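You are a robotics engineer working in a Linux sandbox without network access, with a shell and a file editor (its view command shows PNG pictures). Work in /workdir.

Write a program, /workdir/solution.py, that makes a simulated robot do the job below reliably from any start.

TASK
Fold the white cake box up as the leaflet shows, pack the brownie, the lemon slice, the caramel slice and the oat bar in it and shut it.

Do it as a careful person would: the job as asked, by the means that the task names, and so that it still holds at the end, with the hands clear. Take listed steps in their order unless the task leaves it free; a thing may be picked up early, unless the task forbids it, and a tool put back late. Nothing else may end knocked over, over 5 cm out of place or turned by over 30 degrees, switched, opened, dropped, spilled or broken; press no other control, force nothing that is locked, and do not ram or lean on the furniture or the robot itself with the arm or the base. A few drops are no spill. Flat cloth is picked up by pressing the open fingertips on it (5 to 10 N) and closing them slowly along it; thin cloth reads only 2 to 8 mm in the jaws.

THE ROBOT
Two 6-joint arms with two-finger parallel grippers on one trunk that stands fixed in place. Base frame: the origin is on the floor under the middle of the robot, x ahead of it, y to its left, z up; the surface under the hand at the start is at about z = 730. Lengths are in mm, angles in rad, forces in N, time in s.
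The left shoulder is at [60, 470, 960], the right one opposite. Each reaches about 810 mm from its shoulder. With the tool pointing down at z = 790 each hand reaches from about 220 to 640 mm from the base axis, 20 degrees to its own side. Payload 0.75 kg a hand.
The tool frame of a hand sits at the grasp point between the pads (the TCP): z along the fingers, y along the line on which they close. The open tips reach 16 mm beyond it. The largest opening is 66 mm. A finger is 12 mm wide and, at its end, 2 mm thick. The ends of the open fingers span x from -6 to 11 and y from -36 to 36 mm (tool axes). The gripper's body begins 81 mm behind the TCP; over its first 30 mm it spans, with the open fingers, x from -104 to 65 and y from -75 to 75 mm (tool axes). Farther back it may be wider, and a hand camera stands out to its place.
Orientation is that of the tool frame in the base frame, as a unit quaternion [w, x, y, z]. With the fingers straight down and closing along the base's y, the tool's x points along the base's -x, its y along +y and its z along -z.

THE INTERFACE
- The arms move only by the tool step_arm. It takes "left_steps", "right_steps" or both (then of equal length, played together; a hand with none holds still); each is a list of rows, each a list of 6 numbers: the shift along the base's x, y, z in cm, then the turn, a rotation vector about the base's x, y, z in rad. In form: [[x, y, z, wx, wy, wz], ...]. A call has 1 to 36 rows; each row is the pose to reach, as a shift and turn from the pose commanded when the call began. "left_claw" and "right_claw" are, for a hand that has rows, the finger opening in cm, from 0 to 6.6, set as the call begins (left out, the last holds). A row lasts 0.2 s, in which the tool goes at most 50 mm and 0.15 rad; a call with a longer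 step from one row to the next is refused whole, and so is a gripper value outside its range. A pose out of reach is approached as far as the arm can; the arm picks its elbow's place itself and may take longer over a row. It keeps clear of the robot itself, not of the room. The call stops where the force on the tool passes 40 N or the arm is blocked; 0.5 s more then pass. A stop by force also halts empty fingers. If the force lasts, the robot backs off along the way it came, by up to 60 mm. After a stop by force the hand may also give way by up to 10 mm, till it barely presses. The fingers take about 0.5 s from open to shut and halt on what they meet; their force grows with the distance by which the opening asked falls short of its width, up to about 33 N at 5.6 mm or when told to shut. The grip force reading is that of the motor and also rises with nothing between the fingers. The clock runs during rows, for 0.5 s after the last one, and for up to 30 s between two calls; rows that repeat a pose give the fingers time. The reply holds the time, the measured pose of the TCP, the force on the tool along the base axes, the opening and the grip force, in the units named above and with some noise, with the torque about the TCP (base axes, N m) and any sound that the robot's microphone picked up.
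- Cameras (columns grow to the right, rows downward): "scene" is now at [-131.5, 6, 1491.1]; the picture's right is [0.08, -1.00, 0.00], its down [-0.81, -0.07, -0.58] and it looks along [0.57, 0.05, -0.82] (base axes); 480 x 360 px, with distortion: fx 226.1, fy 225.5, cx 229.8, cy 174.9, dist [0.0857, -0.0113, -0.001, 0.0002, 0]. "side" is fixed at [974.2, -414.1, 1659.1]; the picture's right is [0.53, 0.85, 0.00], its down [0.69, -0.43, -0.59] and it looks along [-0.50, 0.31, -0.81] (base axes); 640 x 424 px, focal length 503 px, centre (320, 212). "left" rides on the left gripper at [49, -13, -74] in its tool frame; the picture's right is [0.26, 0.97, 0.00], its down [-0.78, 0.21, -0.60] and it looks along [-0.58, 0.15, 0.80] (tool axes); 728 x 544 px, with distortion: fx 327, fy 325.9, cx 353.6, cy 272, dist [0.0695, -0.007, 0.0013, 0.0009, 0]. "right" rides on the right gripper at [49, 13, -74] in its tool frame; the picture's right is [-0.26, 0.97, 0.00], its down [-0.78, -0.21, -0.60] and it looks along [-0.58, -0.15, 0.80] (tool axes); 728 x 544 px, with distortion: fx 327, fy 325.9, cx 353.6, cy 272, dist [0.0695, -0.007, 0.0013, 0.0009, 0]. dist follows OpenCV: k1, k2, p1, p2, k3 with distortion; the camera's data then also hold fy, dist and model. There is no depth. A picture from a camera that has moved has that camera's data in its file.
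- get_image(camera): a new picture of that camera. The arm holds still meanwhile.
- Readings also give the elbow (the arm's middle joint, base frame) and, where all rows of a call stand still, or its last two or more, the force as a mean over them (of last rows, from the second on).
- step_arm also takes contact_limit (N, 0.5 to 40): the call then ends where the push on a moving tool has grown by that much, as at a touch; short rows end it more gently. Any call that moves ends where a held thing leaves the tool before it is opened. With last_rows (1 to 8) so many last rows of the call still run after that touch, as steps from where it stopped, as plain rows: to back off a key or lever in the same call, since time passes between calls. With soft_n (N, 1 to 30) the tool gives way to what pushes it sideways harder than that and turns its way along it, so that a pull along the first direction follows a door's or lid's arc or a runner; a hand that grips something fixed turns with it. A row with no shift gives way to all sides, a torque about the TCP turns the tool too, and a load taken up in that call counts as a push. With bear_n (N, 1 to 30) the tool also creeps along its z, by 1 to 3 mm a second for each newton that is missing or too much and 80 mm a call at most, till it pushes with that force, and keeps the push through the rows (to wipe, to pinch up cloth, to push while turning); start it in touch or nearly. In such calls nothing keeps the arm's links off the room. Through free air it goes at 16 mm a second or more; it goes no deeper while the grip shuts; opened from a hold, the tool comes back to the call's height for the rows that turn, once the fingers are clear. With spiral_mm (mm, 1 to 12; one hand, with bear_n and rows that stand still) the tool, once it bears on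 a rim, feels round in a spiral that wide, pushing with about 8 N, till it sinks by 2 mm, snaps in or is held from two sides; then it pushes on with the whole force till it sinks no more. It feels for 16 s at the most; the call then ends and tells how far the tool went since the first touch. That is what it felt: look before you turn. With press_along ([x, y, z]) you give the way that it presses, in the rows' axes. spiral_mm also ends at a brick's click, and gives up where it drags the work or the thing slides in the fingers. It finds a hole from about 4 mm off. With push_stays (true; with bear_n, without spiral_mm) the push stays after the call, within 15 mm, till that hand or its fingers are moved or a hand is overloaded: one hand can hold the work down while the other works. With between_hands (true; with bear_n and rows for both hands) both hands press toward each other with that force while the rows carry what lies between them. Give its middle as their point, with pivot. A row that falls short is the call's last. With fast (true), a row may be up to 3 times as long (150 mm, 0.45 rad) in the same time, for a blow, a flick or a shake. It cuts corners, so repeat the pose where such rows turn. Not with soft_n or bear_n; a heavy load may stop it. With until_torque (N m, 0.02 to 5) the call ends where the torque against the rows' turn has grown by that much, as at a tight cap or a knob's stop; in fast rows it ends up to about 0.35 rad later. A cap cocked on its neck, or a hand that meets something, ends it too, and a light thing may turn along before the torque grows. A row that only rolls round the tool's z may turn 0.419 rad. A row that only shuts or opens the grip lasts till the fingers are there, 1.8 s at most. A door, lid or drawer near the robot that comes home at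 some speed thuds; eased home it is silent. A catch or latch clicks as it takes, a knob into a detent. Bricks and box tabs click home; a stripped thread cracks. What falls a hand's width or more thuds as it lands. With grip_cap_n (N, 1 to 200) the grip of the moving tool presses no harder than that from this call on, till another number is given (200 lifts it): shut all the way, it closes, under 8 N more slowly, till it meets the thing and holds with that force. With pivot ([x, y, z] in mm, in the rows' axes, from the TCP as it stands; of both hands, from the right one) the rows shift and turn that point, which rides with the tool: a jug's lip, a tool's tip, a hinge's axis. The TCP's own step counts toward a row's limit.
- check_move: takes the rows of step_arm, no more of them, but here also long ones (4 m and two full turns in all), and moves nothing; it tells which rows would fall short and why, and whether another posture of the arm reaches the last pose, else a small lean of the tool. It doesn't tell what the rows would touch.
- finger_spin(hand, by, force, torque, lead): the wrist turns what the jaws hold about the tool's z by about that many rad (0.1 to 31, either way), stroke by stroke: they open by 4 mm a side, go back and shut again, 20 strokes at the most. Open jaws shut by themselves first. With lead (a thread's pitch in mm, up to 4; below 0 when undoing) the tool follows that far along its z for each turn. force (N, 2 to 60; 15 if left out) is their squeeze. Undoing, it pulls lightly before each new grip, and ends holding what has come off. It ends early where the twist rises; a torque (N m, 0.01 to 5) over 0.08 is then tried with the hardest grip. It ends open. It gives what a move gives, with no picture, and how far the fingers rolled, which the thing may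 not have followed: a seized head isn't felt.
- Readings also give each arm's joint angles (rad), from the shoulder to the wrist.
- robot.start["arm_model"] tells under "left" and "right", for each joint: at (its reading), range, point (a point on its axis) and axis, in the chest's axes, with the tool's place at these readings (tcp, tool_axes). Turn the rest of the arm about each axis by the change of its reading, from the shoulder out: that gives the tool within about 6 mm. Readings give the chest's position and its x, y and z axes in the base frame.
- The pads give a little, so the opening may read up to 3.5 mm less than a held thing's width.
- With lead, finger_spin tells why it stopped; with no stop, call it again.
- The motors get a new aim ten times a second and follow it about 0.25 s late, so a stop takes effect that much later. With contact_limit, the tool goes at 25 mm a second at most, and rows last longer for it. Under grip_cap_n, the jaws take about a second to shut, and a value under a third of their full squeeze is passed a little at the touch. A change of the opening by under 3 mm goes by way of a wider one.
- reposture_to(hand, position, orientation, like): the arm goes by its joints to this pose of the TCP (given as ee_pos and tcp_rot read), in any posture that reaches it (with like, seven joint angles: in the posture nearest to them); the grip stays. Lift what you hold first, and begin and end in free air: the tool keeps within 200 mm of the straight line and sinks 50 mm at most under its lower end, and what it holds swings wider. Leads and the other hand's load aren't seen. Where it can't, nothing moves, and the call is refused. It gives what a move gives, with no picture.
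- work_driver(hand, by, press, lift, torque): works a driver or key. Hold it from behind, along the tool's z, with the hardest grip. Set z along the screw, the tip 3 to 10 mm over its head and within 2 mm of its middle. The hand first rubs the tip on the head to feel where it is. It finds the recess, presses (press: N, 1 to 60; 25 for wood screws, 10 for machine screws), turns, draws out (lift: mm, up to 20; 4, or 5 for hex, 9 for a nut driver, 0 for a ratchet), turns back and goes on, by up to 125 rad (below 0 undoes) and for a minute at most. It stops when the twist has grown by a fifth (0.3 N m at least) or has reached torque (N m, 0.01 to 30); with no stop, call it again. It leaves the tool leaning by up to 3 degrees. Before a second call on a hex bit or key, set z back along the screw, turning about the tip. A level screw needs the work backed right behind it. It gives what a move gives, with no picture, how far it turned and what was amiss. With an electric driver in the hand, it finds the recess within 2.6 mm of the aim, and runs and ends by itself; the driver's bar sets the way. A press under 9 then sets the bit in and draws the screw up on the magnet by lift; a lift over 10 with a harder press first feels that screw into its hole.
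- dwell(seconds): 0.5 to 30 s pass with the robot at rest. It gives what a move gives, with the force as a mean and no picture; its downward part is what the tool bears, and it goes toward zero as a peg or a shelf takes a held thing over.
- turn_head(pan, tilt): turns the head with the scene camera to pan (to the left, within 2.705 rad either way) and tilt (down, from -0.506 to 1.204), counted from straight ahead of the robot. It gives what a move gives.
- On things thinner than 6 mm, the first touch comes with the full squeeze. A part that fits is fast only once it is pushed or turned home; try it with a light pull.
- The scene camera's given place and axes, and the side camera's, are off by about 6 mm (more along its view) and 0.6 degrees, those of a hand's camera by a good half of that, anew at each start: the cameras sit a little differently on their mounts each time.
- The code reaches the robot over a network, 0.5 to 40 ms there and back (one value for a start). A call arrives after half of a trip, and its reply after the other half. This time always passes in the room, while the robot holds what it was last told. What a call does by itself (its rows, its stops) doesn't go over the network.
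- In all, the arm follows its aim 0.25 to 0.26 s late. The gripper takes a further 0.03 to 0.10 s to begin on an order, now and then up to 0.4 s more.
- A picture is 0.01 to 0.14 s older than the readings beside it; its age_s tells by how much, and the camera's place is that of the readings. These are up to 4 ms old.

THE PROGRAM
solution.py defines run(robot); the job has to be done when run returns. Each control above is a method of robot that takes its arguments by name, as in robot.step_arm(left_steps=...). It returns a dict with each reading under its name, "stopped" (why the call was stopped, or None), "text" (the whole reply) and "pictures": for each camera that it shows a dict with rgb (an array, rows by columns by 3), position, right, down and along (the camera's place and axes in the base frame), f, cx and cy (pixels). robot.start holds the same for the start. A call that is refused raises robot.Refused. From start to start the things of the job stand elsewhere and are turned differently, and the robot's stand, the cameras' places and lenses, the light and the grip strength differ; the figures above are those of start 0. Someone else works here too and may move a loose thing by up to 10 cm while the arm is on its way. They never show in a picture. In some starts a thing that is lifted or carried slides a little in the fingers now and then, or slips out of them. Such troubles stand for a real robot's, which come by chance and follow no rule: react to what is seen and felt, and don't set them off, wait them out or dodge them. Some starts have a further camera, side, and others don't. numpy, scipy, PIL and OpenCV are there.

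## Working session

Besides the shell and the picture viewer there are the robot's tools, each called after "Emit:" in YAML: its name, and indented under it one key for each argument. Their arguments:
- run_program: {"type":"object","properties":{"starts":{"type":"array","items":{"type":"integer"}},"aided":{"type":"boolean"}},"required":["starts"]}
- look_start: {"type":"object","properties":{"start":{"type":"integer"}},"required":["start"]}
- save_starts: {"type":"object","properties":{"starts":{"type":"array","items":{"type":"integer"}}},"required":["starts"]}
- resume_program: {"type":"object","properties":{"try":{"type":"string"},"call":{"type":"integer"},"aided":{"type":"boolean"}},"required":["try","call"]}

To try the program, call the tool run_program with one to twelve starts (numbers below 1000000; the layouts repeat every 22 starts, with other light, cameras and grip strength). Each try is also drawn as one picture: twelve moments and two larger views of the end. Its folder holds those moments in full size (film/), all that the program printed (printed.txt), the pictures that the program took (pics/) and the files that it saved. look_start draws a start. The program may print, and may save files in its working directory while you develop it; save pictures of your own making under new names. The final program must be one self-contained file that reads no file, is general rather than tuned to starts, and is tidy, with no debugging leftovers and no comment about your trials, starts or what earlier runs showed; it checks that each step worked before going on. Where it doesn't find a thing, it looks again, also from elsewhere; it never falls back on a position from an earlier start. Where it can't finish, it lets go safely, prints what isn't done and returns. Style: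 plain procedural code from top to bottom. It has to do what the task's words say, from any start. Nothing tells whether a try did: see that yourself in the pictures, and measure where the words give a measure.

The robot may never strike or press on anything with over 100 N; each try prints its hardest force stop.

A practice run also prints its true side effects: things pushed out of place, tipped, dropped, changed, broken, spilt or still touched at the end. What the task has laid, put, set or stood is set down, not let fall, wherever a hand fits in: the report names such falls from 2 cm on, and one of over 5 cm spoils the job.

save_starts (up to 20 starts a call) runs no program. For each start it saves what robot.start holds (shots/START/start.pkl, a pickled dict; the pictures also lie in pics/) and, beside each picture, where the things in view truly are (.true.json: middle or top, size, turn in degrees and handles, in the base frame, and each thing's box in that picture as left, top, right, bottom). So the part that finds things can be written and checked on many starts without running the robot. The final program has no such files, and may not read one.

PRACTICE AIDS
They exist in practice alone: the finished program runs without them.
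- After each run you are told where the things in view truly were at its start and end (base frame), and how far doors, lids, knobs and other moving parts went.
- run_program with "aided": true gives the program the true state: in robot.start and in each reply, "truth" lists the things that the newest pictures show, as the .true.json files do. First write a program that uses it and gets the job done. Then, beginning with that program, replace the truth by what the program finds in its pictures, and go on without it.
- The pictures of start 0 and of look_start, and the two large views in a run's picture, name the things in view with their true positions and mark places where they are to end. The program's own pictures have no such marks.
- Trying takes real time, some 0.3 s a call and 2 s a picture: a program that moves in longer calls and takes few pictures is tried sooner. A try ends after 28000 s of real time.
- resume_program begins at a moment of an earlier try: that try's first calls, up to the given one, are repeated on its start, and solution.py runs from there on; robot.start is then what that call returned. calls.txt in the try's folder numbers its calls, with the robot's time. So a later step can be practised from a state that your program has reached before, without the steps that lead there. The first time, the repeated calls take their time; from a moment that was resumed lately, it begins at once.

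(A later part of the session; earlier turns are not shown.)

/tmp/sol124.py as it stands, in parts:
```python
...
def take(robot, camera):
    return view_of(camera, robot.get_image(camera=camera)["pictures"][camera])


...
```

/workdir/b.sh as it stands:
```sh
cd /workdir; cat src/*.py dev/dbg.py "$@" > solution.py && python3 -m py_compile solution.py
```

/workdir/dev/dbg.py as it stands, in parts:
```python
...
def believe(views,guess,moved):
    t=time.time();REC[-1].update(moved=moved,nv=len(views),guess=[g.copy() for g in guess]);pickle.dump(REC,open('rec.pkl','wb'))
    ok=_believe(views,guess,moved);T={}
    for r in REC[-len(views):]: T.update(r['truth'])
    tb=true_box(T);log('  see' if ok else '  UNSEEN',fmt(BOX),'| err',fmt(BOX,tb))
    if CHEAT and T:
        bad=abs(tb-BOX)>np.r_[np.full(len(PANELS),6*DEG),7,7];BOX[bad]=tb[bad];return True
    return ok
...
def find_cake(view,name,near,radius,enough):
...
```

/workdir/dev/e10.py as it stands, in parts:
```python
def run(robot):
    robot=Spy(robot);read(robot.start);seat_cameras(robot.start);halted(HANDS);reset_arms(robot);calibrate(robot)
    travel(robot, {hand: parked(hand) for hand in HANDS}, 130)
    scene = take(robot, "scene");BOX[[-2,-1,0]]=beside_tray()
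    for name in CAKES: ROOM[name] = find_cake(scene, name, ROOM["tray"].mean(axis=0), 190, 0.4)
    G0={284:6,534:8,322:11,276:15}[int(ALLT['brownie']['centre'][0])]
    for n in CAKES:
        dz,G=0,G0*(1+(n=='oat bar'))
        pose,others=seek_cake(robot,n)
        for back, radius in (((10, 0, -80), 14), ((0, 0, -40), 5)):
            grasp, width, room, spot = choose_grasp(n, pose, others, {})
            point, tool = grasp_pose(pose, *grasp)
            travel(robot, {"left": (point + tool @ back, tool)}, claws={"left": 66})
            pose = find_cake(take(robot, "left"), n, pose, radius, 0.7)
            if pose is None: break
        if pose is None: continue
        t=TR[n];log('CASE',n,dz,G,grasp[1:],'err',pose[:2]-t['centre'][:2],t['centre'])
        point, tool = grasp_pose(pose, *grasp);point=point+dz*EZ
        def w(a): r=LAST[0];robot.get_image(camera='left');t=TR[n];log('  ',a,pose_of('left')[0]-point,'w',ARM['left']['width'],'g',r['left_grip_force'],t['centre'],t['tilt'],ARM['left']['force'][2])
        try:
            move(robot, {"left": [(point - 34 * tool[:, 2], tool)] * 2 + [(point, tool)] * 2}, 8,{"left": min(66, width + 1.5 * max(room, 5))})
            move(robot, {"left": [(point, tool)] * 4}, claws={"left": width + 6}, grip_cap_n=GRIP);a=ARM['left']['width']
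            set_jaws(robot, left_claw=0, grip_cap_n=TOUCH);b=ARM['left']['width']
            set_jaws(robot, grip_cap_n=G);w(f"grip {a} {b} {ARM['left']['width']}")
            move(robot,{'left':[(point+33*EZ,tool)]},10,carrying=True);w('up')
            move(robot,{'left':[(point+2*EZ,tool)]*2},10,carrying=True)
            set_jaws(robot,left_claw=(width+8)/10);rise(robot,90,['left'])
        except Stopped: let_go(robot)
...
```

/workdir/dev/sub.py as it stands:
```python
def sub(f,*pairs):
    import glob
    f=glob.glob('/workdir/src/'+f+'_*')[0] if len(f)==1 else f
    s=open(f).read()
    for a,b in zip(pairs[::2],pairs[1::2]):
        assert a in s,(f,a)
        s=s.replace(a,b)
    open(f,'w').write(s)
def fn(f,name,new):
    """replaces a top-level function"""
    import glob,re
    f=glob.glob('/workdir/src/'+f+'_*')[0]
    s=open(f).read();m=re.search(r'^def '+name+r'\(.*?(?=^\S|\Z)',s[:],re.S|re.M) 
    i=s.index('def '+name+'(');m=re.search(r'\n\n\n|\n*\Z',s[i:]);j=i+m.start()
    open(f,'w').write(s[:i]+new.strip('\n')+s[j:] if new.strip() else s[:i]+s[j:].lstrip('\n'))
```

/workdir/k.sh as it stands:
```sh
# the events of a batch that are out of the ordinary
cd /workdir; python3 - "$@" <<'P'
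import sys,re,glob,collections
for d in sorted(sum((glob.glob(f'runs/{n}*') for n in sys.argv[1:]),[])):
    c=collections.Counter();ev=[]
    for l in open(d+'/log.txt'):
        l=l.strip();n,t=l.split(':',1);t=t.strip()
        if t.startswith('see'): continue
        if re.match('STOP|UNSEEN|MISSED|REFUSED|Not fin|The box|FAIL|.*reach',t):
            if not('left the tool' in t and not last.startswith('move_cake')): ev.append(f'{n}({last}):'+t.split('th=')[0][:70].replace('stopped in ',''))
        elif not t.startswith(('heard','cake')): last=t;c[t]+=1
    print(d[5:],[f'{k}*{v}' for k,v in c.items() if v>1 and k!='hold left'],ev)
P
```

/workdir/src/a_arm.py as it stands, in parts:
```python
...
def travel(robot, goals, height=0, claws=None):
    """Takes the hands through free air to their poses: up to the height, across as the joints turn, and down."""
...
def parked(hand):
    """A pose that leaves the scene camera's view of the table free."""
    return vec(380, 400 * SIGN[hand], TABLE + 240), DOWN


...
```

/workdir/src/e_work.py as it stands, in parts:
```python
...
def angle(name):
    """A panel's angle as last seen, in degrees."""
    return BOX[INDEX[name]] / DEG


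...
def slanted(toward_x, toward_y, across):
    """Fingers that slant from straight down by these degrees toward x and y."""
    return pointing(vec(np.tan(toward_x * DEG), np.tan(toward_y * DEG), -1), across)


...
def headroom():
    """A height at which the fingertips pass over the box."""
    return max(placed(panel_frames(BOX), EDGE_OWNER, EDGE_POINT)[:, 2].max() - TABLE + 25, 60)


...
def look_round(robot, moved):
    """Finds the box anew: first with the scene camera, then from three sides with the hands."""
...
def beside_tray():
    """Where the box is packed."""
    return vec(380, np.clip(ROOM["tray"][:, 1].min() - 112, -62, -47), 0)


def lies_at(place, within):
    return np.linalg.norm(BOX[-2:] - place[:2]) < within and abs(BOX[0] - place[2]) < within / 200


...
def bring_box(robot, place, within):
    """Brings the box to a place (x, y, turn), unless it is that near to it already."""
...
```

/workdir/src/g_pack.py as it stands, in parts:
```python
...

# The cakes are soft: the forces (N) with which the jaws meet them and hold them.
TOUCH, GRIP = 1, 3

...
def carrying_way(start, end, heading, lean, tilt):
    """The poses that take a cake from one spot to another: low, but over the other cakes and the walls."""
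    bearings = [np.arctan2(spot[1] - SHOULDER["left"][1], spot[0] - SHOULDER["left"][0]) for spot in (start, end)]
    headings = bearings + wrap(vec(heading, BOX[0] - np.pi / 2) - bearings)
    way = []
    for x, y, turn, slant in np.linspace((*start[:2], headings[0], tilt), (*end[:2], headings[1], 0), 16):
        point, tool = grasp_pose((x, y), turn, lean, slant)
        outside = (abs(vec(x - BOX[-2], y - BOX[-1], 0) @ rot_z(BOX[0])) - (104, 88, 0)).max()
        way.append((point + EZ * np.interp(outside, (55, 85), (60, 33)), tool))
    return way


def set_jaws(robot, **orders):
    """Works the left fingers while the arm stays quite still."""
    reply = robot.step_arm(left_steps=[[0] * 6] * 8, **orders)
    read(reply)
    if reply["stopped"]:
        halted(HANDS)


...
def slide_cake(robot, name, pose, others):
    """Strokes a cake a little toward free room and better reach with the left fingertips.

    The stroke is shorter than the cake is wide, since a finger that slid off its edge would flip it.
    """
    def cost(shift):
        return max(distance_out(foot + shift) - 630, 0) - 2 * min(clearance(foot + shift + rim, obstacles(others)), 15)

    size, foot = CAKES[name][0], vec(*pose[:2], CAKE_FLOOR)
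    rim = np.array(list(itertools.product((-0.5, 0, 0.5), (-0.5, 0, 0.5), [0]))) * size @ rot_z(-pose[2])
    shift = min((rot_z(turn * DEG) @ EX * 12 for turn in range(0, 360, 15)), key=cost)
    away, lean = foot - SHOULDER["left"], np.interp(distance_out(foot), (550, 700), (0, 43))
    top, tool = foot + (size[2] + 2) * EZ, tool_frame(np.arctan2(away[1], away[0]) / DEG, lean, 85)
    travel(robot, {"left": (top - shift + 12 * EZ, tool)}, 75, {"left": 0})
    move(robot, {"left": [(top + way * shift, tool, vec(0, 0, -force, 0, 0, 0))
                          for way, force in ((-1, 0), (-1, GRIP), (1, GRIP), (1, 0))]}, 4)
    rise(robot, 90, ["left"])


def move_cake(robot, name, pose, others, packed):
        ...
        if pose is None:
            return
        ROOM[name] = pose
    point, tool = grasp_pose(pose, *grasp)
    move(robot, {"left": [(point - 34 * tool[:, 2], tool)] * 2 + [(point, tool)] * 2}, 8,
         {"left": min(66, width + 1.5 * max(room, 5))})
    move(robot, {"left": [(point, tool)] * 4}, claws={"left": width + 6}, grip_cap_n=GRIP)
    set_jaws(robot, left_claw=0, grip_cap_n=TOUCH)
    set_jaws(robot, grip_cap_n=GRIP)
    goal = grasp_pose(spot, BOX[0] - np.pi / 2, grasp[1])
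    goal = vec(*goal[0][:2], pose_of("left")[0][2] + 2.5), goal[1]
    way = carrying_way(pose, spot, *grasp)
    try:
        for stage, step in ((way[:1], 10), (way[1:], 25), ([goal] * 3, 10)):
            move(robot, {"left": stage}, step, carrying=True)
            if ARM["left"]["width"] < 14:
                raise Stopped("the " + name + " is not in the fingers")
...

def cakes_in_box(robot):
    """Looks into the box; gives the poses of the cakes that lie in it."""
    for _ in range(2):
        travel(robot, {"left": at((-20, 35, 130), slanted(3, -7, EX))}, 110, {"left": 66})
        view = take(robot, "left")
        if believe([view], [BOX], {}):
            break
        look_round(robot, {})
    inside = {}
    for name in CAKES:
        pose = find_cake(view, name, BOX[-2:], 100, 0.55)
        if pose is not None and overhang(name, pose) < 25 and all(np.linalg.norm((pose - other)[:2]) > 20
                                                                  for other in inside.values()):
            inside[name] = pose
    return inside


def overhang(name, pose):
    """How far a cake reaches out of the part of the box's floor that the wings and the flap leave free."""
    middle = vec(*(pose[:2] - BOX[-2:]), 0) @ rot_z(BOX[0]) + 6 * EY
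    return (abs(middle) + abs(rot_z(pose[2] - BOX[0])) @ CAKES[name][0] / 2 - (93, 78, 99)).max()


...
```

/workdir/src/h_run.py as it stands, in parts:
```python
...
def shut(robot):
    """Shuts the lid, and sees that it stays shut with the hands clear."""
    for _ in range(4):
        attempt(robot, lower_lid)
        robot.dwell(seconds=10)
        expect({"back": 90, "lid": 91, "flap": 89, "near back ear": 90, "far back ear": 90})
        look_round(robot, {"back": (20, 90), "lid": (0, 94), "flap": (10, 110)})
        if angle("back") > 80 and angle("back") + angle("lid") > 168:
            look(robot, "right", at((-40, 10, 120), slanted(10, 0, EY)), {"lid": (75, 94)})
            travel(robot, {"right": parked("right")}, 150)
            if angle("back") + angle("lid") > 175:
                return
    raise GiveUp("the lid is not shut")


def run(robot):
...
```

```bash
cd /workdir && cat src/f_fold.py && cat src/d_cake.py
```

```text
# ---------------------------------------------------------------- folding

# The panels that are simply folded up: where the right hand looks from, where along the crease it
# lifts the edge and where it folds, the angle that should stay, the angle to fold to, and the force.
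FOLDS = {"near wall": ((-112, -70, 75), -70, -55, 86, 150, 7),
         "far wall": ((112, -70, 75), -70, -55, 86, 150, 12),
         "near wing": ((-107, -235, 75), -235, -205, 91, 157, 7),
         "far wing": ((107, -235, 75), -235, -205, 91, 157, 7),
         "flap": ((-35, -275, 115), 0, 0, 52, 100, 5)}

# Ways to pinch a flat panel: how far inside the crease it is pinned, how far the other fingertip dips, and the squeeze.
PINCHES = ((2, 2.6, 20), (6, 3.3, 16), (6, 2.9, 14))

# Where and how the left fingers bear on the top of the finished front wall.
ON_FRONT = vec(0, 76, 54), tool_frame(-90, 50, 90)


def hinge(name, station):
    """A point so far along a panel's crease, the way and length that the flat panel leads off, and how to turn the jaws."""
    crease, out = PANELS[INDEX[name]][2:4]
    across, along = (-EX, EY) if out[0] else (EY, EX)
    crease, out = vec(*crease, 0) + along * station, vec(*out, 0)
    steps = np.arange(0, 60, 0.25)
    return crease, out, steps[PLAN[blank_cell(crease + np.outer(steps, out))] == INDEX[name]].max(), across


def prise(robot, name, station, turn):
    """Lifts the edge of a panel off the table with the right hand.

    One fingertip pins the card beside the crease, the other closes on the panel's edge,
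    and the hand tips over the first one. The pinch is varied from turn to turn.
    """
    def pose(lean, opening, force=0, height=0, inward=0, leverage=1):
        point, tool, push = at(pin + height * EZ, pointing(out * np.tan(lean * DEG) - EZ, across),
                               -force * EZ - inward * out, -(out @ across) * opening / 2)
        return point, tool, push * vec(1, 1, 1, leverage, leverage, leverage)

    crease, out, length, across = hinge(name, station)
    inside, dip, squeeze = PINCHES[(turn + int(out.sum() > 0)) % len(PINCHES)]
    pin, span = crease + BOARD * EZ - inside * out, length * np.cos(angle(name) * DEG) + inside - 1
    level, wide = -dip / span / DEG, min(span + 9, 66)
    force = np.interp(stretch("right", *pose(0, span)[:2]), (270, 420), (17, 22))
    travel(robot, {"right": pose(level, wide, 0, 8)}, 60, {"right": wide})
    move(robot, {"right": [pose(level, wide), pose(level, wide, 10, leverage=0), pose(level, wide, force, leverage=0.4)]}, 3)
    move(robot, {"right": [pose(level, span, force, 0, 2, 0.4)] * 6}, 4, {"right": span - 13}, grip_cap_n=13)
    move(robot, {"right": [pose(lean, span, force + 3, 0, 4) for lean in (0, 3)]}, 8)
    move(robot, {"right": [pose(lean, span, np.interp(lean, (24, 40), (force + 3, 14)), 0, np.interp(lean, (24, 40), (4, 3)))
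                           for lean in np.r_[4:12:2, 12:24, 24:41:2]]}, 8, grip_cap_n=squeeze)
    robot.dwell(seconds=2)
    move(robot, {"right": [pose(40, span, 0, 4)]}, claws={"right": span + 2})
    move(robot, {"right": [pose(40, 66, 0, 6), pose(level, 66, 0, 30)]}, 30, {"right": 66}, grip_cap_n=200)


def sweep(robot, name, station, end, force):
    """Folds a lifted panel over to the angle end with the inside of a right finger and holds it there to set."""
    def pose(fold, gap=0, load=1):
        along, face = (out * np.cos(a * DEG) + EZ * np.sin(a * DEG) for a in (fold, fold + 90))
        point = crease + BOARD / 2 * (EZ - face) + length * along - 11 * (EZ if fold < 90 else along) + gap * out
        tool = pointing(out * np.tan(np.interp(fold, (40, 90), (-10, 0)) * DEG) + EY * np.tan(slant * DEG) - EZ, across)
        push = (face * np.interp(fold, (start, min(start + 20, end - 13), end - 12, end), (0, 5, 5, force))
                - along * np.interp(fold, (35, 60), (5, 0)))
        return at(np.maximum(point, (-np.inf, -np.inf, 3)), tool, load * push, (out @ across) * 33)

    crease, out, length, across = hinge(name, station)
    start, slant = min(angle(name), 80), 20 * (name == "far wall")
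    beside = pose(start, 6, 0)
    travel(robot, {"right": (beside[0] + 30 * EZ, beside[1])}, claws={"right": 66})
    move(robot, {"right": [beside] + [pose(fold) for fold in np.r_[start, np.linspace(start, end, 28)]]}, 8)
    robot.dwell(seconds=10)
    clear = pose(min(90, end - 20), 10, 0)
    move(robot, {"right": [pose(fold, 0, 0) for fold in (150, 130, 110, 90) if fold < end] + [clear, raised(clear, 75)]}, 15)


def fold_panel(robot, name, place, holder):
    """Folds a wall, a wing or the flap up until it stays there; the left hand holds the box as holder says."""
    eye, lift_at, fold_at, wanted, end, force = FOLDS[name]
    moved = {name: (0, 130), **{panel[0]: (-45, 5) for panel in PANELS if panel[1] == name}}
    swept_from = -90
    for turn in range(16):
        look(robot, "right", at(eye, slanted(0, 0, hinge(name, lift_at)[3])), moved)
        if abs(angle(name) - swept_from) < 5 and swept_from < 45:
            look_round(robot, moved)
        if angle(name) >= wanted:
            return
        if not lies_at(place, 25):
            bring_box(robot, place, 12)
        elif not attempt(robot, hold, "left", *holder):
            look_round(robot, moved)
        elif angle(name) < max(14, min(swept_from + 3, 25)):
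            attempt(robot, prise, name, lift_at, turn)
        elif attempt(robot, sweep, name, fold_at, end, force):
            swept_from, end, force, wanted = angle(name), end + 1, min(force + 4, 15), wanted - 1
    raise GiveUp("the " + name + " is not folded up")


def fold_walls(robot):
    for side in ("far", "near"):
        bring_box(robot, place_for(side), 12)
        fold_panel(robot, side + " wall", place_for(side), (vec(0, 100, BOARD), tool_frame(-70, 40, 0), 18))
        rise(robot, 90)


def push_ear(robot, side, pusher, start, end):
    """Folds the ear on a hand's side from the angle start to end and holds it there, while the other hand holds the wall."""
    def pose(hand, outward, onward, height=30):
        lean = 48 if (hand, side) == ("left", "far") else 45
        return at((SIDES[side] * (101.6 + outward), SIGN[hand] * (83 + onward), height),
                  slanted(0, -SIGN[hand] * lean, SIGN[hand] * EX))

    holder, grip = ("left", -20) if pusher == "right" else ("right", -55)
    outside, opening = np.clip(16 - start, 24, 38), 3 + 37 * np.tan((180 - end) * DEG)
    travel(robot, {holder: pose(holder, 0, grip, 80), pusher: pose(pusher, outside, 28, 80)}, 100, {holder: 50, pusher: 0})
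    move(robot, {holder: [pose(holder, 0, grip, 25)]}, 12)
    move(robot, {holder: [pose(holder, 0, grip, 25)] * 3}, claws={holder: 0}, grip_cap_n=200)
    move(robot, {pusher: [pose(pusher, outside, 28), pose(pusher, -20, 28), pose(pusher, -32, 15)]}, 8)
    move(robot, {pusher: [pose(pusher, -20, 15)] + [pose(pusher, -7, onward) for onward in (15, 0, -10, -20, -33)]},
         15, {pusher: 52})
    move(robot, {pusher: [pose(pusher, BOARD / 2 - opening / 2, -33)] * 2}, 15, {pusher: opening})
    robot.dwell(seconds=10)
    move(robot, {pusher: [pose(pusher, -12, onward) for onward in (-33, -20, -10, 0, 10)] + [pose(pusher, -12, 22, 80)]},
         8, {pusher: 52})
    move(robot, {holder: [pose(holder, 0, grip, 25)] * 2 + [pose(holder, 0, grip, 80)]}, 15, {holder: 40})


def fold_ears(robot):
    """Folds the four ears in until they stay nearly square."""
    places = {"near": place_for("near"), "far": vec(352, lane(), 4 * DEG)}
    for side, (pusher, ear) in itertools.product(SIDES, (("right", " back ear"), ("left", " front ear"))):
        for end in (148, 150, 152, 154):
            if angle(side + ear) < 72:
                bring_box(robot, places[side], 12)
                attempt(robot, push_ear, side, pusher, angle(side + ear), end)
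                travel(robot, {"left": aside()})
                look(robot, "right", at((SIDES[side] * 65, -75, 95), slanted(0, 0, -EX)),
                     {side + " wall": (70, 110), side + ear: (-45, 120)})
        if angle(side + ear) < 72:
            raise GiveUp("the " + side + ear + " is not folded in")


def hold_base(robot):
    hold(robot, "right", vec(20, -40, BOARD), tool_frame(70, 35, -90), 13)


def crease_front(robot):
    """Takes the end of the front wall in the left hand, creases it upright and then lifts the wall by it."""
    def pose(wall, slope, push=0, back=0, way=0):
        ray, along, off = (vec(0, np.cos(a * DEG), np.sin(a * DEG)) for a in (wall, slope, way))
        return at(vec(-55, 86.6, BOARD / 2) + 58 * ray + 22 * along + back * off, pointing(-along, EY), push * EZ)

    lies = angle("front") + angle("top") + angle("inner")
    start = max(angle("front"), 5), np.clip(lies, 50, 92)
    hold_base(robot)
    travel(robot, {"left": pose(*start, 0, 35, lies)}, 70, {"left": 60})
    move(robot, {"left": [pose(*start)]}, 6)
    move(robot, {"left": [pose(*start)] * 5}, claws={"left": 0}, grip_cap_n=200)
    for first, last in (((*start, -5), (0, 92, -5)), ((0, 92, 4), (48, 92, 4))):
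        move(robot, {"left": [pose(*stage) for stage in np.linspace(first, last, 12)]})
        robot.dwell(seconds=10)
    move(robot, {"left": [pose(27, 78)]}, 4)
    move(robot, {"left": [pose(27, 78)] * 3 + [pose(27, 78, 0, 55, 80)]}, 10, {"left": 66})


def roll_front(robot):
    """Stands the front wall up with one left finger; then the other strokes its end down over the ears."""
    def pose(y, z, slant, sideways=0, opening=66, force=0):
        return at((-56, y, z), slanted(sideways, -slant, EY), -force * EZ, opening / 2)

    start, bend = angle("front") * DEG, angle("top") + angle("inner")
    y, z = 97 + 58 * np.cos(start), max(58 * np.sin(start) - 9, 3)
    overhang, high = max(52 * np.cos(start + bend * DEG), 0), np.interp(bend, (58, 80), (50, 45))
    travel(robot, {"left": pose(y + overhang, z + 30, 47)}, headroom(), {"left": 66})
    move(robot, {"left": [pose(y, z, 47), pose(y - 18, z, 47)] + [
        pose(88 + high * np.cos(fold), high * np.sin(fold), 45)
        for fold in np.linspace(np.arctan2(z, y - 106), np.pi / 2, 10)]}, 8)
    move(robot, {"left": [pose(88, high, slant) for slant in (50, 55, 60, 65, 70)] + [pose(89, 33, 70)]}, 6)
    move(robot, {"left": [pose(88, 45, 70, 0, 34)] * 2}, claws={"left": 34})
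    move(robot, {"left": [pose(88, 44, 45, 0, 34), pose(88, 37, 25, 15, 34), pose(88, 28, 3, 20, 34)]}, 3)
    move(robot, {"left": [pose(88, 28, 3, 20, 20)]}, 10, {"left": 20})
    move(robot, {"left": [pose(88, 15, 3, 20, 20, 6)]}, 3)


def tabs_clicked():
    return " ".join(SOUNDS).count("click") >= 2


def lock_front(robot):
    """Doubles the front wall over and pinches it with the left hand; the right presses its tabs into the slots."""
    def press(height, force=0):
        return at((84, 82, height), tool_frame(120, 10, 0), -force * EZ)

    pinch = at((-56, 83.2, 15), slanted(20, 0, EY), -5 * EZ)
    hold_base(robot)
    roll_front(robot)
    move(robot, {"left": [pinch] * 5}, claws={"left": 0}, grip_cap_n=200)
    travel(robot, {"right": press(66)}, 80, {"right": 14})
    move(robot, {"right": [press(56, force) for force in (0, 10, 10, 18, 18)]}, 3)
    move(robot, {"left": [pinch] * 5}, claws={"left": 0}, grip_cap_n=5)
    for force in range(22, 41, 3):
        move(robot, {"right": [press(55, force)] * 4})
        felt = ARM["right"]["force"][2]
        if felt > 35 or force > 27 and (felt > 32 or tabs_clicked()):
            break
    move(robot, {"left": [pinch] * 8}, claws={"left": 66}, grip_cap_n=200)
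    move(robot, {"left": [at(point, slanted(20, 0, EY)) for point in ((-56, 83, 15), (-76, 83, 70), (-100, 130, 110))]}, 15)
    rise(robot, 100, ["right"])


def hold_front(robot):
    hold(robot, "left", *ON_FRONT, 13)


def seat_front(robot):
    """Presses the locked front wall fully home."""
    hold_front(robot)
    for force in range(20, 33, 3):
        move(robot, {"left": [at(*ON_FRONT, -force * EZ)] * 4})
        if force + ARM["left"]["force"][2] > 55:
            break
    rise(robot, 130, ["left"])


def fold_front(robot):
    """Raises the front wall and rolls it over until both tabs have clicked into their slots."""
    moved = {"front": (0, 96), "top": (0, 96), "inner": (0, 130)}
    SOUNDS.clear()
    for turn in range(20):
        if angle("front") + angle("top") + angle("inner") < 12:
            bring_box(robot, vec(352, lane(), 4 * DEG), 15)
            travel(robot, {"left": aside()})
            attempt(robot, prise, "inner", -15, turn)
            look(robot, "right", at((-40, 150, 90), slanted(0, 14, EY)), {"inner": (0, 40)})
            continue
        if angle("front") < 12 or angle("top") + angle("inner") < 35:
            bring_box(robot, vec(352, max(lane(), -160), 4 * DEG), 15)
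            attempt(robot, crease_front)
        else:
            bring_box(robot, vec(365, -138, 3 * DEG), 12)
            attempt(robot, lock_front)
        if tabs_clicked():
            expect({"front": 89.5, "top": 86, "inner": 93.5, "near front ear": 90, "far front ear": 90})
            LOCKED.extend(family(["top", "near front ear", "far front ear"]))
            moved = {"front": (40, 90)}
        travel(robot, {"right": at((60, -150, 100), slanted(0, 25, EY))}, 100)
        look(robot, "left", at((-60, 135, 125), slanted(0, -18, EY)), moved)
        if LOCKED and angle("front") > 80:
            expect({"front": 89.5})
            LOCKED.append(INDEX["front"])
            attempt(robot, seat_front)
            return
    raise GiveUp("the front wall's tabs are not locked")


def raise_lid(robot):
    """Pinches both wings square, and raises the back wall and the lid by the near one."""
    def pose(x, fold, height=0):
        along, face = (vec(0, -np.cos(a * DEG), np.sin(a * DEG)) for a in (fold, fold + 90))
        return at(vec(x, -86.5, BOARD / 2) + 150 * along + (22 + height) * face, slanted(0, 25 - 0.65 * fold, -EX))

    start = max(angle("back"), 0)
    hold_front(robot)
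    for x in (96.5, -96.5):
        move(robot, {"right": [raised(ARM["right"]["aim"], headroom()), pose(x, start, 50), pose(x, start)]},
             claws={"right": 40})
        move(robot, {"right": [pose(x, start)] * 8}, claws={"right": 0}, grip_cap_n=14)
        if x < 0:
            move(robot, {"right": [pose(x, fold) for fold in np.linspace(start, 85, 18)]})
            robot.dwell(seconds=10)
        move(robot, {"right": [ARM["right"]["aim"]] * 3}, claws={"right": 30}, grip_cap_n=200)
    rise(robot, 250, ["right"])


def fold_lid(robot):
    """Folds the lid's wings and flap in."""
    travel(robot, {hand: parked(hand) for hand in HANDS}, 130)
    tray = find_tray(take(robot, "scene"))
    ROOM["tray"] = ROOM["tray"] if tray is None else tray
    place, holder = beside_tray() + vec(26, -8, 0), (vec(-20, -55, BOARD), tool_frame(-70, 38, 90), 18)
    bring_box(robot, place, 10)
    for name in ("near wing", "far wing", "flap"):
        fold_panel(robot, name, place, holder)


def fold_back(robot):
    """Raises the back wall with the lid."""
    bring_box(robot, beside_tray(), 10)
    for _ in range(3):
        attempt(robot, raise_lid)
        expect({"near wing": 90, "far wing": 90})
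        look(robot, "right", at((-40, -190, 250), slanted(0, 0, EY)), {"back": (0, 90)})
        if angle("back") > 14:
            return
    raise GiveUp("the back wall is not raised")


# ---------------------------------------------------------------- seeing the cakes

# Each cake's length, width and height, and its colours from matt to glossy. A colour is the
# logarithm of red, of green over red and of blue over red, less those of the table's wood.
CAKES = {"brownie": (vec(49, 39, 23), [(-1.5, 0.12, 0.46), (-0.92, -0.02, 0.26), (-0.88, 0.11, 0.43)]),
         "lemon slice": (vec(64, 38, 21), [(0.3, 0.07, -0.65), (0.3, 0.09, -0.3)]),
         "caramel slice": (vec(64, 38, 22), [(-0.6, -0.18, -0.06), (-0.48, -0.09, 0.1)]),
         "oat bar": (vec(73.5, 37, 22), [(0.07, -0.16, -0.4), (0.2, -0.11, -0.17)])}
OTHER_COLOURS = [(0, 0, 0), (-0.4, -0.02, -0.05), (0.1, 0.11, 0.3), (0.25, 0.22, 0.56), (-0.4, 0.24, 0.62)]
CAKE_FLOOR = TABLE + 3.5


def cake_edges(view, size, poses):
    """How plainly the picture shows the top and foot edges of a cake of this size at each pose (x, y, turn)."""
    outs = np.repeat([EX, EY, -EX, -EY], 7, axis=0)
    rim = (outs + np.cross(outs, EZ) * np.tile(np.linspace(-0.8, 0.8, 7), 4)[:, None]) * size / 2
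    turns = Rotation.from_rotvec(-poses[:, 2:] * EZ).as_matrix()
    feet, outs = rim @ turns + np.c_[poses[:, :2], np.full(len(poses), CAKE_FLOOR)][:, None], outs @ turns
    sight = view["position"] - feet
    step = outs * (0.7 + np.linalg.norm(sight, axis=2, keepdims=True) / view["focal"][0])
    plain = []
    for points in (feet + EZ * size[2], feet):
        inside, outside = (np.log(4 + np.array([sample(view["rgb"][..., c], pixels) for c in range(3)]))
                           for pixels in (project(view, points - step), project(view, points + step)))
        plain.append(np.tanh(np.linalg.norm(inside - outside, axis=0) / 0.5))
    facing = 0.5 * (np.sum(sight * outs, axis=2) > 0)
    return np.sum(plain[0] + facing * plain[1], axis=1) / np.sum(1 + facing, axis=1)


def find_cake(view, name, near, radius, enough):
    """A cake's x, y and turn, sought by its colour and shape within radius of near; None if it doesn't show."""
    size, colours = CAKES[name]
    span = np.arange(-radius - 60, radius + 61, 2.0)
    cells, top = np.dstack(np.meshgrid(span, span, 0, indexing="ij")), vec(*near[:2], CAKE_FLOOR + size[2])
    pixels = project(view, cells + top)
    rgb = np.dstack([sample(view["rgb"][..., c], pixels, view["wood"][c]) for c in range(3)])
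    colour = np.log((cv2.medianBlur(rgb, 3) + 3) / view["wood"])
    colour[..., 1:] -= colour[..., :1]
    own, rival, other = (np.linalg.norm((colour[:, :, None] - known) / vec(0.3, 0.06, 0.14), axis=3).min(axis=2)
                         for known in (colours, sum((CAKES[key][1] for key in CAKES if key != name), []), OTHER_COLOURS))
    like = np.float32(np.clip(1 + (rival - own) / 1.5, 0, 1) * (own < other))
    if view["camera"] in HANDS:
        like[sample(ARM[view["camera"]]["fingers"], pixels) > 0] = 0.2
    patch, sight = cells[abs(span) < 61][:, abs(span) < 61], view["position"] - top
    found = []
    for turn in np.arange(0, 180, 7.5) * DEG:
        layers = [(abs((patch - sight * depth / (sight[2] + depth)) @ rot_z(turn)) - size / 2)[..., :2].max(axis=2)
                  for depth in np.linspace(0, size[2], 3)]
        body, ring = layers[0] < 0, abs(np.min(layers, axis=0) - 6) < 4
        scores = cv2.filter2D(like, -1, body / body.sum() - ring / ring.sum()) * (np.linalg.norm(cells, axis=2) <= radius)
        found.append((scores.max(), *(near[:2] + cells.reshape(-1, 3)[scores.argmax(), :2]), turn))
    score, *pose = max(found)
    if score < enough:
        return None
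    for step in (1.0, 0.3):
        poses = pose + np.array(list(itertools.product(range(-3, 4), repeat=3))) * vec(1, 1, 2 * DEG) * step
        pose = poses[cake_edges(view, size, poses).argmax()]
    return pose
```

```bash
cd /workdir && python3 - <<'P'
import sys; sys.path.insert(0,'dev')
from sub import *
sub('g','''# The cakes are soft: the forces (N) with which the jaws meet them and hold them.
TOUCH, GRIP = 1, 3''','''# The forces (N) with which the fingers meet a cake, stroke it and hold it. All but the oat bar are soft.
TOUCH, STROKE = 1, 3
GRIP = {name: 11 if name == "oat bar" else 5 for name in CAKES}''',
'((-1, 0), (-1, GRIP), (1, GRIP), (1, 0))','((-1, 0), (-1, STROKE), (1, STROKE), (1, 0))',
'claws={"left": width + 6}, grip_cap_n=GRIP)','claws={"left": width + 6}, grip_cap_n=STROKE)',
'set_jaws(robot, grip_cap_n=GRIP)','set_jaws(robot, grip_cap_n=GRIP[name])',
'(55, 85), (60, 33)','(60, 90), (70, 36)')
fn('g','cakes_in_box','''
def restore_box(robot):
    """Slides the open box back beside the tray if it has been shoved away; tells whether it had been."""
    if lies_at(beside_tray(), 28):
        return False
    bring_box(robot, beside_tray(), 15)
    travel(robot, {"right": parked("right")}, headroom())
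    return True


def cakes_in_box(robot):
    """Looks into the box; gives the poses of the cakes that lie in it."""
    for _ in range(4):
        travel(robot, {"left": at((-20, 35, 130), slanted(3, -7, EX))}, 110, {"left": 66})
        view = take(robot, "left")
        if not believe([view], [BOX], {}):
            look_round(robot, {"back": (0, 90)})
        elif not restore_box(robot):
            break
    inside = {}
    for name in CAKES:
        pose = find_cake(view, name, BOX[-2:], 100, 0.55)
        if pose is not None and overhang(name, pose) < 25 and all(np.linalg.norm((pose - other)[:2]) > 20
                                                                  for other in inside.values()):
            inside[name] = pose
    return inside
''')
sub('h','''            if angle("back") + angle("lid") > 175:
                return
''','''            if angle("back") + angle("lid") > 175:
                return
        elif angle("back") + angle("lid") < 60:
            restore_box(robot)
''')
P
cat dev/dbg.py; cat r.sh m.sh; grep -h "back" runs/176_*/log.txt | grep -v ear | tail -5; grep -c . runs/176_*/log.txt; grep -n "cakes_in\|UNSEEN" runs/176_*/log.txt runs/169_*/log.txt | head -30
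```

```text
import pickle,time
np.set_printoptions(precision=1,suppress=True,linewidth=200)
LOG=[];TR={};ALLT={};REC=[];NC=[0];WATCH=[''];TRACE=[]
def log(*a):
    LOG.append(f'{NC[0]}: '+' '.join(str(x) for x in a)); open('log.txt','w').write('\n'.join(LOG)+'\n')
TN={'front':'front wall','top':'wall top','inner':'inner wall','back':'back wall','lid':'lid','flap':'lid flap'}
for a,b in(('near','right'),('far','left')): TN.update({a+' wall':b+' side',a+' front ear':b+' front ear',a+' back ear':b+' back ear',a+' wing':b+' lid wing'})
SHORT='th F T I B L Fl Sn Efn Ebn Wn Sf Eff Ebf Wf x y'.split()
def true_box(T):
    b=np.full(len(BOX),np.nan)
    for k,n in TN.items():
        if 'white cake box '+n in T: b[INDEX[k]]=T['white cake box '+n]['now']*DEG
    t=T.get('white cake box')
    if t: b[0]=wrap((t['yaw']+180)*DEG);b[-2:]=t['centre'][:2]
    return b
def state(): return dict(ARM={h:dict(ARM[h]) for h in HANDS},BOX=BOX.copy(),SCENE_ERROR=SCENE_ERROR.copy(),ROOM=dict(ROOM),LOCKED=list(LOCKED))
class Spy:
    def __init__(s,r): s.r=r;s.start=r.start;s.Refused=r.Refused
    def __getattr__(s,n):
        def f(**k):
            NC[0]+=1
            try: r=getattr(s.r,n)(**k)
            except s.Refused as e: log('REFUSED',n,str(e)[:200]);raise
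            if r.get('stopped'): log('STOP',r['stopped'][:150])
            for l in r['text'].splitlines():
                if 'heard' in l or 'reach' in l: log(l[:200])
            if n=='get_image':
                TR.clear();TR.update({t['name']:t for t in r.get('truth',[])})
                ALLT.update(TR)
                REC.append(dict(state(),n=NC[0],cam=k['camera'],truth=dict(TR),pic={a:b for a,b in r['pictures'][k['camera']].items() if a!='rgb'}));pickle.dump(REC,open('rec.pkl','wb'))
            if TRACE and n in('step_arm','dwell'):
                read(r);log('     ',*[f"{h[0]} {pose_of(h)[0]-(0,0,730)} w{r[h+'_width']:.1f} g{r[h+'_grip_force']:.1f} F{ARM[h]['force']} z{pose_of(h)[1][:2,2]/DEG}" for h in TRACE])
            if WATCH[0] and n=='step_arm':
                t={t['name']:t for t in s.r.get_image(camera='side' if 'side' in s.start['pictures'] else 'scene')['truth']};NC[0]+=1
                log('   ',' '.join(f'{a}{x:.0f}' for a,x in zip(SHORT,true_box(t)/np.r_[np.full(15,DEG),1,1]) if a in WATCH[0].split() and x==x),*[f"{h[0]}:w{r[h+'_width']:.0f}" for h in HANDS if h+'_steps' in k])
            return r
        return f
def fmt(b,ref=None):
    v=np.r_[b[:-2]/DEG,b[-2:]]
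    if ref is None: return ' '.join(f'{k}={x:.0f}' for k,x in zip(SHORT,v))
    return ' '.join(f'{k}{x:+.0f}' for k,x in zip(SHORT,v-np.r_[ref[:-2]/DEG,ref[-2:]]) if abs(x)>2.5)
_believe=believe
def believe(views,guess,moved):
    t=time.time();REC[-1].update(moved=moved,nv=len(views),guess=[g.copy() for g in guess]);pickle.dump(REC,open('rec.pkl','wb'))
    ok=_believe(views,guess,moved);T={}
    for r in REC[-len(views):]: T.update(r['truth'])
    tb=true_box(T);log('  see' if ok else '  UNSEEN',fmt(BOX),'| err',fmt(BOX,tb))
    if CHEAT and T:
        bad=abs(tb-BOX)>np.r_[np.full(len(PANELS),6*DEG),7,7];BOX[bad]=tb[bad];return True
    return ok
def loc(p): return (p-vec(*BOX[-2:],TABLE))@rot_z(BOX[0])
def st(): log('      ',loc(pose_of('left')[0]),ARM['left']['force'],loc(pose_of('right')[0]),ARM['right']['force'])
CHEAT=0
_attempt=attempt
def attempt(robot,action,*a):
    log(action.__name__,*[x for x in a if isinstance(x,(str,list))]);pickle.dump(state(),open(f'st{NC[0]}.pkl','wb'))
    return _attempt(robot,action,*a)
_run=run
def print(*a): log(*a)
def run(robot): _run(Spy(robot))
_find_cake=find_cake
def find_cake(view,name,near,radius,enough):
    p=_find_cake(view,name,near,radius,enough);t=TR.get(name)
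    if t and radius!=90:
        d=np.linalg.norm(vec(*t['centre'][:2])-near[:2])
        if p is None and d<radius: log('  MISSED',name,t['centre'],t['tilt'],radius)
        if p is not None:
            e=np.r_[p[:2]-t['centre'][:2],(p[2]/DEG-t['yaw']+90)%180-90]
            if abs(e[:2]).max()>(25 if view['camera']=='scene' else 9) or abs(e[2])>7 and view['camera']!='scene': log('  cake err',name,e,radius)
    return p
_cg=choose_grasp
def choose_grasp(*a):
    r=_cg(*a)
    if TRACE: log('  grasp',r[0][0]/DEG,r[0][1:],r[1],round(r[2],1),loc(vec(*r[3])))
    return r
SPLIT=[0];_play=play
def play(robot,paths,claws=None,**k):
    n=len(list(paths.values())[0])
    if not SPLIT[0] or n<=SPLIT[-1]: return _play(robot,paths,claws,**k)
    for i in range(0,n,SPLIT[0]): _play(robot,{h:p[i:i+SPLIT[0]] for h,p in paths.items()},claws if i==0 else None,**k)
# r.sh RUN CALL files...: builds a solution.py that restores the state of that moment and runs exp(robot)
cd /workdir; R=$(ls -d runs/$1*|head -1); N=$2; shift; shift
python3 - $R $N > /tmp/st.py <<'PY'
import sys,base64,pickle,zlib
S=pickle.load(open(f"{sys.argv[1]}/st{sys.argv[2]}.pkl","rb"))
for h in S['ARM']: S['ARM'][h].setdefault('fingers',pickle.load(open('dev/fingers.pkl','rb')))
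print(f'''
def run(robot):
    import base64
    r=pickle.loads(__import__('zlib').decompress(base64.b64decode({base64.b64encode(zlib.compress(pickle.dumps(S)))!r})))
    for h in HANDS: ARM[h].update(r['ARM'][h])
    BOX[:]=r['BOX'];SCENE_ERROR[:]=r['SCENE_ERROR'];ROOM.update(r['ROOM']);LOCKED[:]=r.get('LOCKED',[]);NC[0]={sys.argv[2]}
    try: exp(Spy(robot))
    except (GiveUp,Stopped) as e: log('FAIL',e)
def sync(robot,cam='side'):
    robot.get_image(camera=cam);t=true_box(TR);BOX[1:-2]=np.where(np.isnan(t),BOX,t)[1:-2];return t
def loc(p): return (p-vec(*BOX[-2:],TABLE))@rot_z(BOX[0])
''')
PY
./b.sh /tmp/st.py "$@"
# m.sh "RUN:CALL:func ..." files...: like r.sh, for several moments; the one whose arm poses match is taken
cd /workdir; A=$1; shift
python3 - $A > /tmp/st.py <<'PY'
import sys,base64,pickle,zlib,glob
L=[]
for a in sys.argv[1:]:
    r,n,f=a.split(':');L.append((pickle.load(open(glob.glob(f"runs/{r}*/st{n}.pkl")[0],"rb")),int(n),f))
print(f'''
def run(robot):
    import base64
    L=pickle.loads(__import__('zlib').decompress(base64.b64decode({base64.b64encode(zlib.compress(pickle.dumps(L)))!r})))
    read(robot.start)
    r,n,f=min(L,key=lambda e:sum(abs(e[0]['ARM'][h]['q']-ARM[h]['q']).sum() for h in HANDS))
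    for h in HANDS: ARM[h].update(r['ARM'][h])
    BOX[:]=r['BOX'];SCENE_ERROR[:]=r['SCENE_ERROR'];ROOM.update(r['ROOM']);LOCKED[:]=r.get('LOCKED',[]);NC[0]=n
    try: globals()[f](Spy(robot))
    except (GiveUp,Stopped) as e: log('FAIL',e)
''')
PY
./b.sh /tmp/st.py "$@"
327: fold_back
355: fold_back
330: fold_back
328: fold_back
347: fold_back
runs/176_start259/log.txt:97
runs/176_start260/log.txt:152
runs/176_start261/log.txt:101
runs/176_start262/log.txt:101
runs/176_start263/log.txt:101
runs/176_start264/log.txt:112
runs/176_start267/log.txt:106
runs/176_start268/log.txt:100
runs/176_start269/log.txt:101
runs/176_start270/log.txt:100
runs/176_start271/log.txt:97
runs/176_start280/log.txt:107
runs/176_start260/log.txt:89:379:   UNSEEN th=-0 F=90 T=86 I=94 B=26 L=-1 Fl=63 Sn=90 Efn=90 Ebn=84 Wn=91 Sf=89 Eff=90 Ebf=88 Wf=90 x=379 y=-49 | err th-19 T-7 I+7 x+79 y+41
runs/176_start260/log.txt:149:939:   UNSEEN th=20 F=90 T=86 I=94 B=26 L=2 Fl=61 Sn=89 Efn=90 Ebn=84 Wn=90 Sf=92 Eff=90 Ebf=86 Wf=90 x=304 y=-83 | err th-29 x-37 y-26
runs/176_start260/log.txt:150:950:   UNSEEN th=20 F=90 T=86 I=94 B=26 L=2 Fl=61 Sn=89 Efn=90 Ebn=84 Wn=90 Sf=92 Eff=90 Ebf=86 Wf=90 x=304 y=-83 | err th-29 x-38 y-26
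runs/176_start260/log.txt:151:961:   UNSEEN th=20 F=90 T=86 I=94 B=26 L=2 Fl=61 Sn=89 Efn=90 Ebn=84 Wn=90 Sf=92 Eff=90 Ebf=86 Wf=90 x=304 y=-83 | err th-29 x-38 y-26
runs/176_start263/log.txt:40:189:   UNSEEN th=4 F=0 T=-1 I=2 B=0 L=2 Fl=0 Sn=87 Efn=87 Ebn=88 Wn=0 Sf=88 Eff=90 Ebf=86 Wf=0 x=355 y=-154 | err I-11 Eff+3 x-3 y+8
runs/169_start251/log.txt:4:57:   UNSEEN th=0 F=0 T=0 I=0 B=0 L=0 Fl=0 Sn=0 Efn=0 Ebn=0 Wn=0 Sf=0 Eff=0 Ebf=0 Wf=0 x=380 y=-150 | err th-13 x-19
runs/169_start253/log.txt:71:321:   UNSEEN th=1 F=90 T=86 I=94 B=-2 L=-4 Fl=0 Sn=89 Efn=90 Ebn=86 Wn=97 Sf=86 Eff=90 Ebf=82 Wf=20 x=407 y=-60 | err th+11 T+7 I-7 Ebn-3 Sf-3 Ebf-4 Wf+4 x+11 y+6
```

```bash
cd /workdir && python3 - <<'P'
import sys; sys.path.insert(0,'dev')
from sub import *
sub('g','look_round(robot, {"back": (0, 90)})','look_round(robot, {})')
P
ls runs/176_start262 | grep -v '^st[0-9]'; ./k.sh 176 169; ./b.sh && python3 dev/fake.py 0 3 18 2>&1 | tail -8; cat dev/e7.py
```

```text
calls.txt
film
film.png
log.txt
pics
printed.txt
rec.pkl
solution.py
169_start243 ['drag_blank*2', 'prise far wall*2', 'carry_box*5', 'prise near wing*2', 'move_cake caramel slice*2'] ['454(lower_lid):The box is folded, packed and shut.']
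169_start244 ['prise far wall*2', 'carry_box*6', 'prise inner*2', 'prise far wing*2', 'move_cake brownie*2'] ['478(lower_lid):The box is folded, packed and shut.']
169_start245 ['drag_blank*2', 'prise far wall*2', 'carry_box*6', 'prise inner*2', 'prise far wing*2', 'prise flap*2', 'move_cake lemon slice*13'] ['404(move_cake lemon slice):STOP row 4 (left hand): the held thing left the tool; the c', '434(move_cake lemon slice):left hand out of reach, approached as far as the arm can: row 4 (row 4', '438(move_cake lemon slice):left hand out of reach, approached as far as the arm can: row 4 (row 4', '457(move_cake lemon slice):left hand out of reach, approached as far as the arm can: row 3 (row 3', '478(move_cake lemon slice):left hand out of reach, approached as far as the arm can: row 1 (row 1', '499(move_cake lemon slice):left hand out of reach, approached as far as the arm can: row 4 (row 4', '520(move_cake lemon slice):left hand out of reach, approached as far as the arm can: row 5 (row 5', '541(move_cake lemon slice):left hand out of reach, approached as far as the arm can: row 1 (row 1', '562(move_cake lemon slice):left hand out of reach, approached as far as the arm can: row 3 (row 3', '591(move_cake lemon slice):left hand out of reach, approached as far as the arm can: row 4 (row 4', '612(move_cake lemon slice):left hand out of reach, approached as far as the arm can: row 3 (row 3', '633(move_cake lemon slice):left hand out of reach, approached as far as the arm can: row 4 (row 4', '645(move_cake lemon slice):Not finished: not packed: lemon slice, caramel slice, oat bar. Not don']
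169_start250 ['drag_blank*2', 'prise far wall*2', 'carry_box*6', 'prise inner*2', 'sweep far wing*2', 'move_cake oat bar*3'] ['417(move_cake oat bar):STOP row 3 (left hand): the held thing left the tool; the c', '477(lower_lid):The box is folded, packed and shut.']
169_start251 ['drag_blank*4', 'prise far wall*2', 'carry_box*6', 'prise inner*2', 'prise far wing*2'] ['57(drag_blank):UNSEEN ', '473(lower_lid):The box is folded, packed and shut.']
169_start253 ['drag_blank*2', 'prise far wall*2', 'carry_box*8', 'prise inner*2', 'prise far wing*2', 'sweep far wing*2'] ['321(sweep far wing):UNSEEN ', '519(lower_lid):The box is folded, packed and shut.']
169_start254 ['drag_blank*3', 'prise far wall*2', 'carry_box*6', 'prise inner*2', 'lock_front*2'] ['481(lower_lid):The box is folded, packed and shut.']
169_start255 ['prise far wall*2', 'carry_box*6', 'prise inner*2', 'sweep far wing*2'] ['437(lower_lid):The box is folded, packed and shut.']
169_start256 ['prise far wall*2', 'carry_box*6', 'prise inner*2', 'lock_front*2', 'prise far wing*2'] ['479(lower_lid):The box is folded, packed and shut.']
169_start257 ['drag_blank*2', 'prise far wall*2', 'carry_box*6', 'prise inner*2', 'move_cake oat bar*2'] ['352(move_cake oat bar):STOP row 12 (left hand): the held thing left the tool; the ', '467(lower_lid):The box is folded, packed and shut.']
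176_start259 ['drag_blank*2', 'carry_box*6', 'prise inner*2', 'prise far wing*2'] ['438(lower_lid):The box is folded, packed and shut.']
176_start260 ['prise far wall*2', 'sweep far wall*2', 'carry_box*6', 'prise inner*2', 'prise far wing*2', 'move_cake oat bar*7', 'move_cake caramel slice*6', 'move_cake lemon slice*4', 'move_cake brownie*5'] ['364(move_cake oat bar):STOP row 15 (left hand): the held thing left the tool; the ', '379(move_cake oat bar):UNSEEN ', '407(move_cake oat bar):STOP row 4 (left hand): the held thing left the tool; the c', '442(move_cake caramel slice):left hand out of reach, approached as far as the arm can: row 6 (row 6', '472(move_cake caramel slice):left hand out of reach, approached as far as the arm can: row 6 (row 6', '502(move_cake caramel slice):left hand out of reach, approached as far as the arm can: row 6 (row 6', '532(move_cake lemon slice):left hand out of reach, approached as far as the arm can: row 6 (row 6', '562(move_cake lemon slice):left hand out of reach, approached as far as the arm can: row 6 (row 6', '592(move_cake lemon slice):left hand out of reach, approached as far as the arm can: row 6 (row 6', '622(move_cake brownie):left hand out of reach, approached as far as the arm can: row 6 (row 6', '652(move_cake brownie):left hand out of reach, approached as far as the arm can: row 6 (row 6', '682(move_cake brownie):left hand out of reach, approached as far as the arm can: row 6 (row 6', '712(move_cake oat bar):left hand out of reach, approached as far as the arm can: row 6 (row 6', '742(move_cake oat bar):left hand out of reach, approached as far as the arm can: row 6 (row 6', '770(move_cake oat bar):STOP row 5 (left hand): the held thing left the tool; the c', '798(move_cake caramel slice):left hand out of reach, approached as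 far as the arm can: row 7 (row 7', '828(move_cake caramel slice):left hand out of reach, approached as far as the arm can: row 6 (row 6', '939(move_cake brownie):UNSEEN ', '950(move_cake brownie):UNSEEN ', '961(move_cake brownie):UNSEEN ', "961(move_cake brownie):Not finished: the box can't be made out. Not done: packing the cakes, "]
176_start261 ['drag_blank*2', 'prise far wall*2', 'carry_box*6', 'prise inner*2', 'prise far wing*2', 'prise flap*2'] ['462(lower_lid):The box is folded, packed and shut.']
176_start262 ['drag_blank*2', 'prise far wall*3', 'carry_box*6', 'prise inner*2', 'prise far wing*2'] ['459(lower_lid):The box is folded, packed and shut.']
176_start263 ['prise far wall*3', 'carry_box*6', 'prise far wing*2'] ['189(prise inner):UNSEEN ', '308(prise far wing):STOP row 9 (left hand): the force on the tool passed its li', '480(lower_lid):The box is folded, packed and shut.']
176_start264 ['drag_blank*2', 'prise far wall*2', 'carry_box*6', 'prise inner*2', 'move_cake oat bar*5', 'move_cake brownie*2'] ['354(move_cake oat bar):STOP row 4 (left hand): the held thing left the tool; the c', '380(move_cake oat bar):STOP row 4 (left hand): the held thing left the tool; the c', '406(move_cake oat bar):STOP row 4 (left hand): the held thing left the tool; the c', '491(move_cake oat bar):STOP row 4 (left hand): the held thing left the tool; the c', '551(lower_lid):The box is folded, packed and shut.']
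176_start267 ['drag_blank*3', 'prise far wall*2', 'carry_box*5', 'lock_front*2', 'prise flap*3', 'move_cake lemon slice*2'] ['424(move_cake lemon slice):STOP row 4 (left hand): the held thing left the tool; the c', '518(lower_lid):The box is folded, packed and shut.']
176_start268 ['drag_blank*2', 'prise far wall*2', 'carry_box*6', 'prise inner*2', 'sweep far wing*2'] ['447(lower_lid):The box is folded, packed and shut.']
176_start269 ['drag_blank*2', 'prise far wall*2', 'carry_box*6', 'lock_front*2', 'sweep far wing*2'] ['476(lower_lid):The box is folded, packed and shut.']
176_start270 ['prise far wall*2', 'carry_box*6', 'prise inner*2', 'prise flap*3'] ['450(lower_lid):The box is folded, packed and shut.']
176_start271 ['drag_blank*2', 'prise far wall*2', 'carry_box*5', 'prise far wing*2'] ['448(lower_lid):The box is folded, packed and shut.']
176_start280 ['drag_blank*2', 'prise far wall*2', 'carry_box*5', 'prise far wing*2', 'prise flap*3', 'move_cake caramel slice*2'] ['475(lower_lid):The box is folded, packed and shut.']
right reach prise<fold_front 572.6 3
right reach look<fold_front 577.04 3
gap lock_front<fold_front -9.45 18
left reach move_cake<pack 591.29 3
left reach set_jaws<move_cake 585.72 3
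left reach cakes_in_box<pack 593.96 3
left reach crease_front<fold_front 572.79 18
left reach hold<hold_front 574.38 18
DROPS=[]
_move=move
def move(robot,ways,step=25.0,claws=None,**k):
    if k.get('carrying') and len(ways['left'])>10 and DROPS:
        y=DROPS.pop(0)
        if y is not None:
            W=ways['left'];fine=[between(a,b,s) for a,b in zip(W,W[1:]) for s in np.linspace(0,1,8)]
            i=int(np.argmin([abs(loc(p[0]-6*p[1][:,2])[1]-y) for p in fine]))
            _move(robot,{'left':W[:i//8+1]+[fine[i]]*2},step,**k);log('DROP at',loc(pose_of('left')[0]))
            set_jaws(robot,left_claw=5.8);set_jaws(robot,left_claw=0);halted(HANDS);raise Stopped('left the tool')
    return _move(robot,ways,step,claws,**k)
_cib=cakes_in_box
def cakes_in_box(robot):
    r=_cib(robot);log('  in:',[n[:3] for n in r],*[f"{n[:3]}{loc(vec(*TR[n]['centre'])).round().astype(int)}y{TR[n]['yaw']:.0f}t{TR[n]['tilt']}" for n in CAKES if n in TR and TR[n]['centre'][1]<190]);return r
_sl=slide_cake
def slide_cake(robot,name,*a): log('slide');_sl(robot,name,*a)
def drops(robot):
    DROPS[:]=DL;pack(robot)
```

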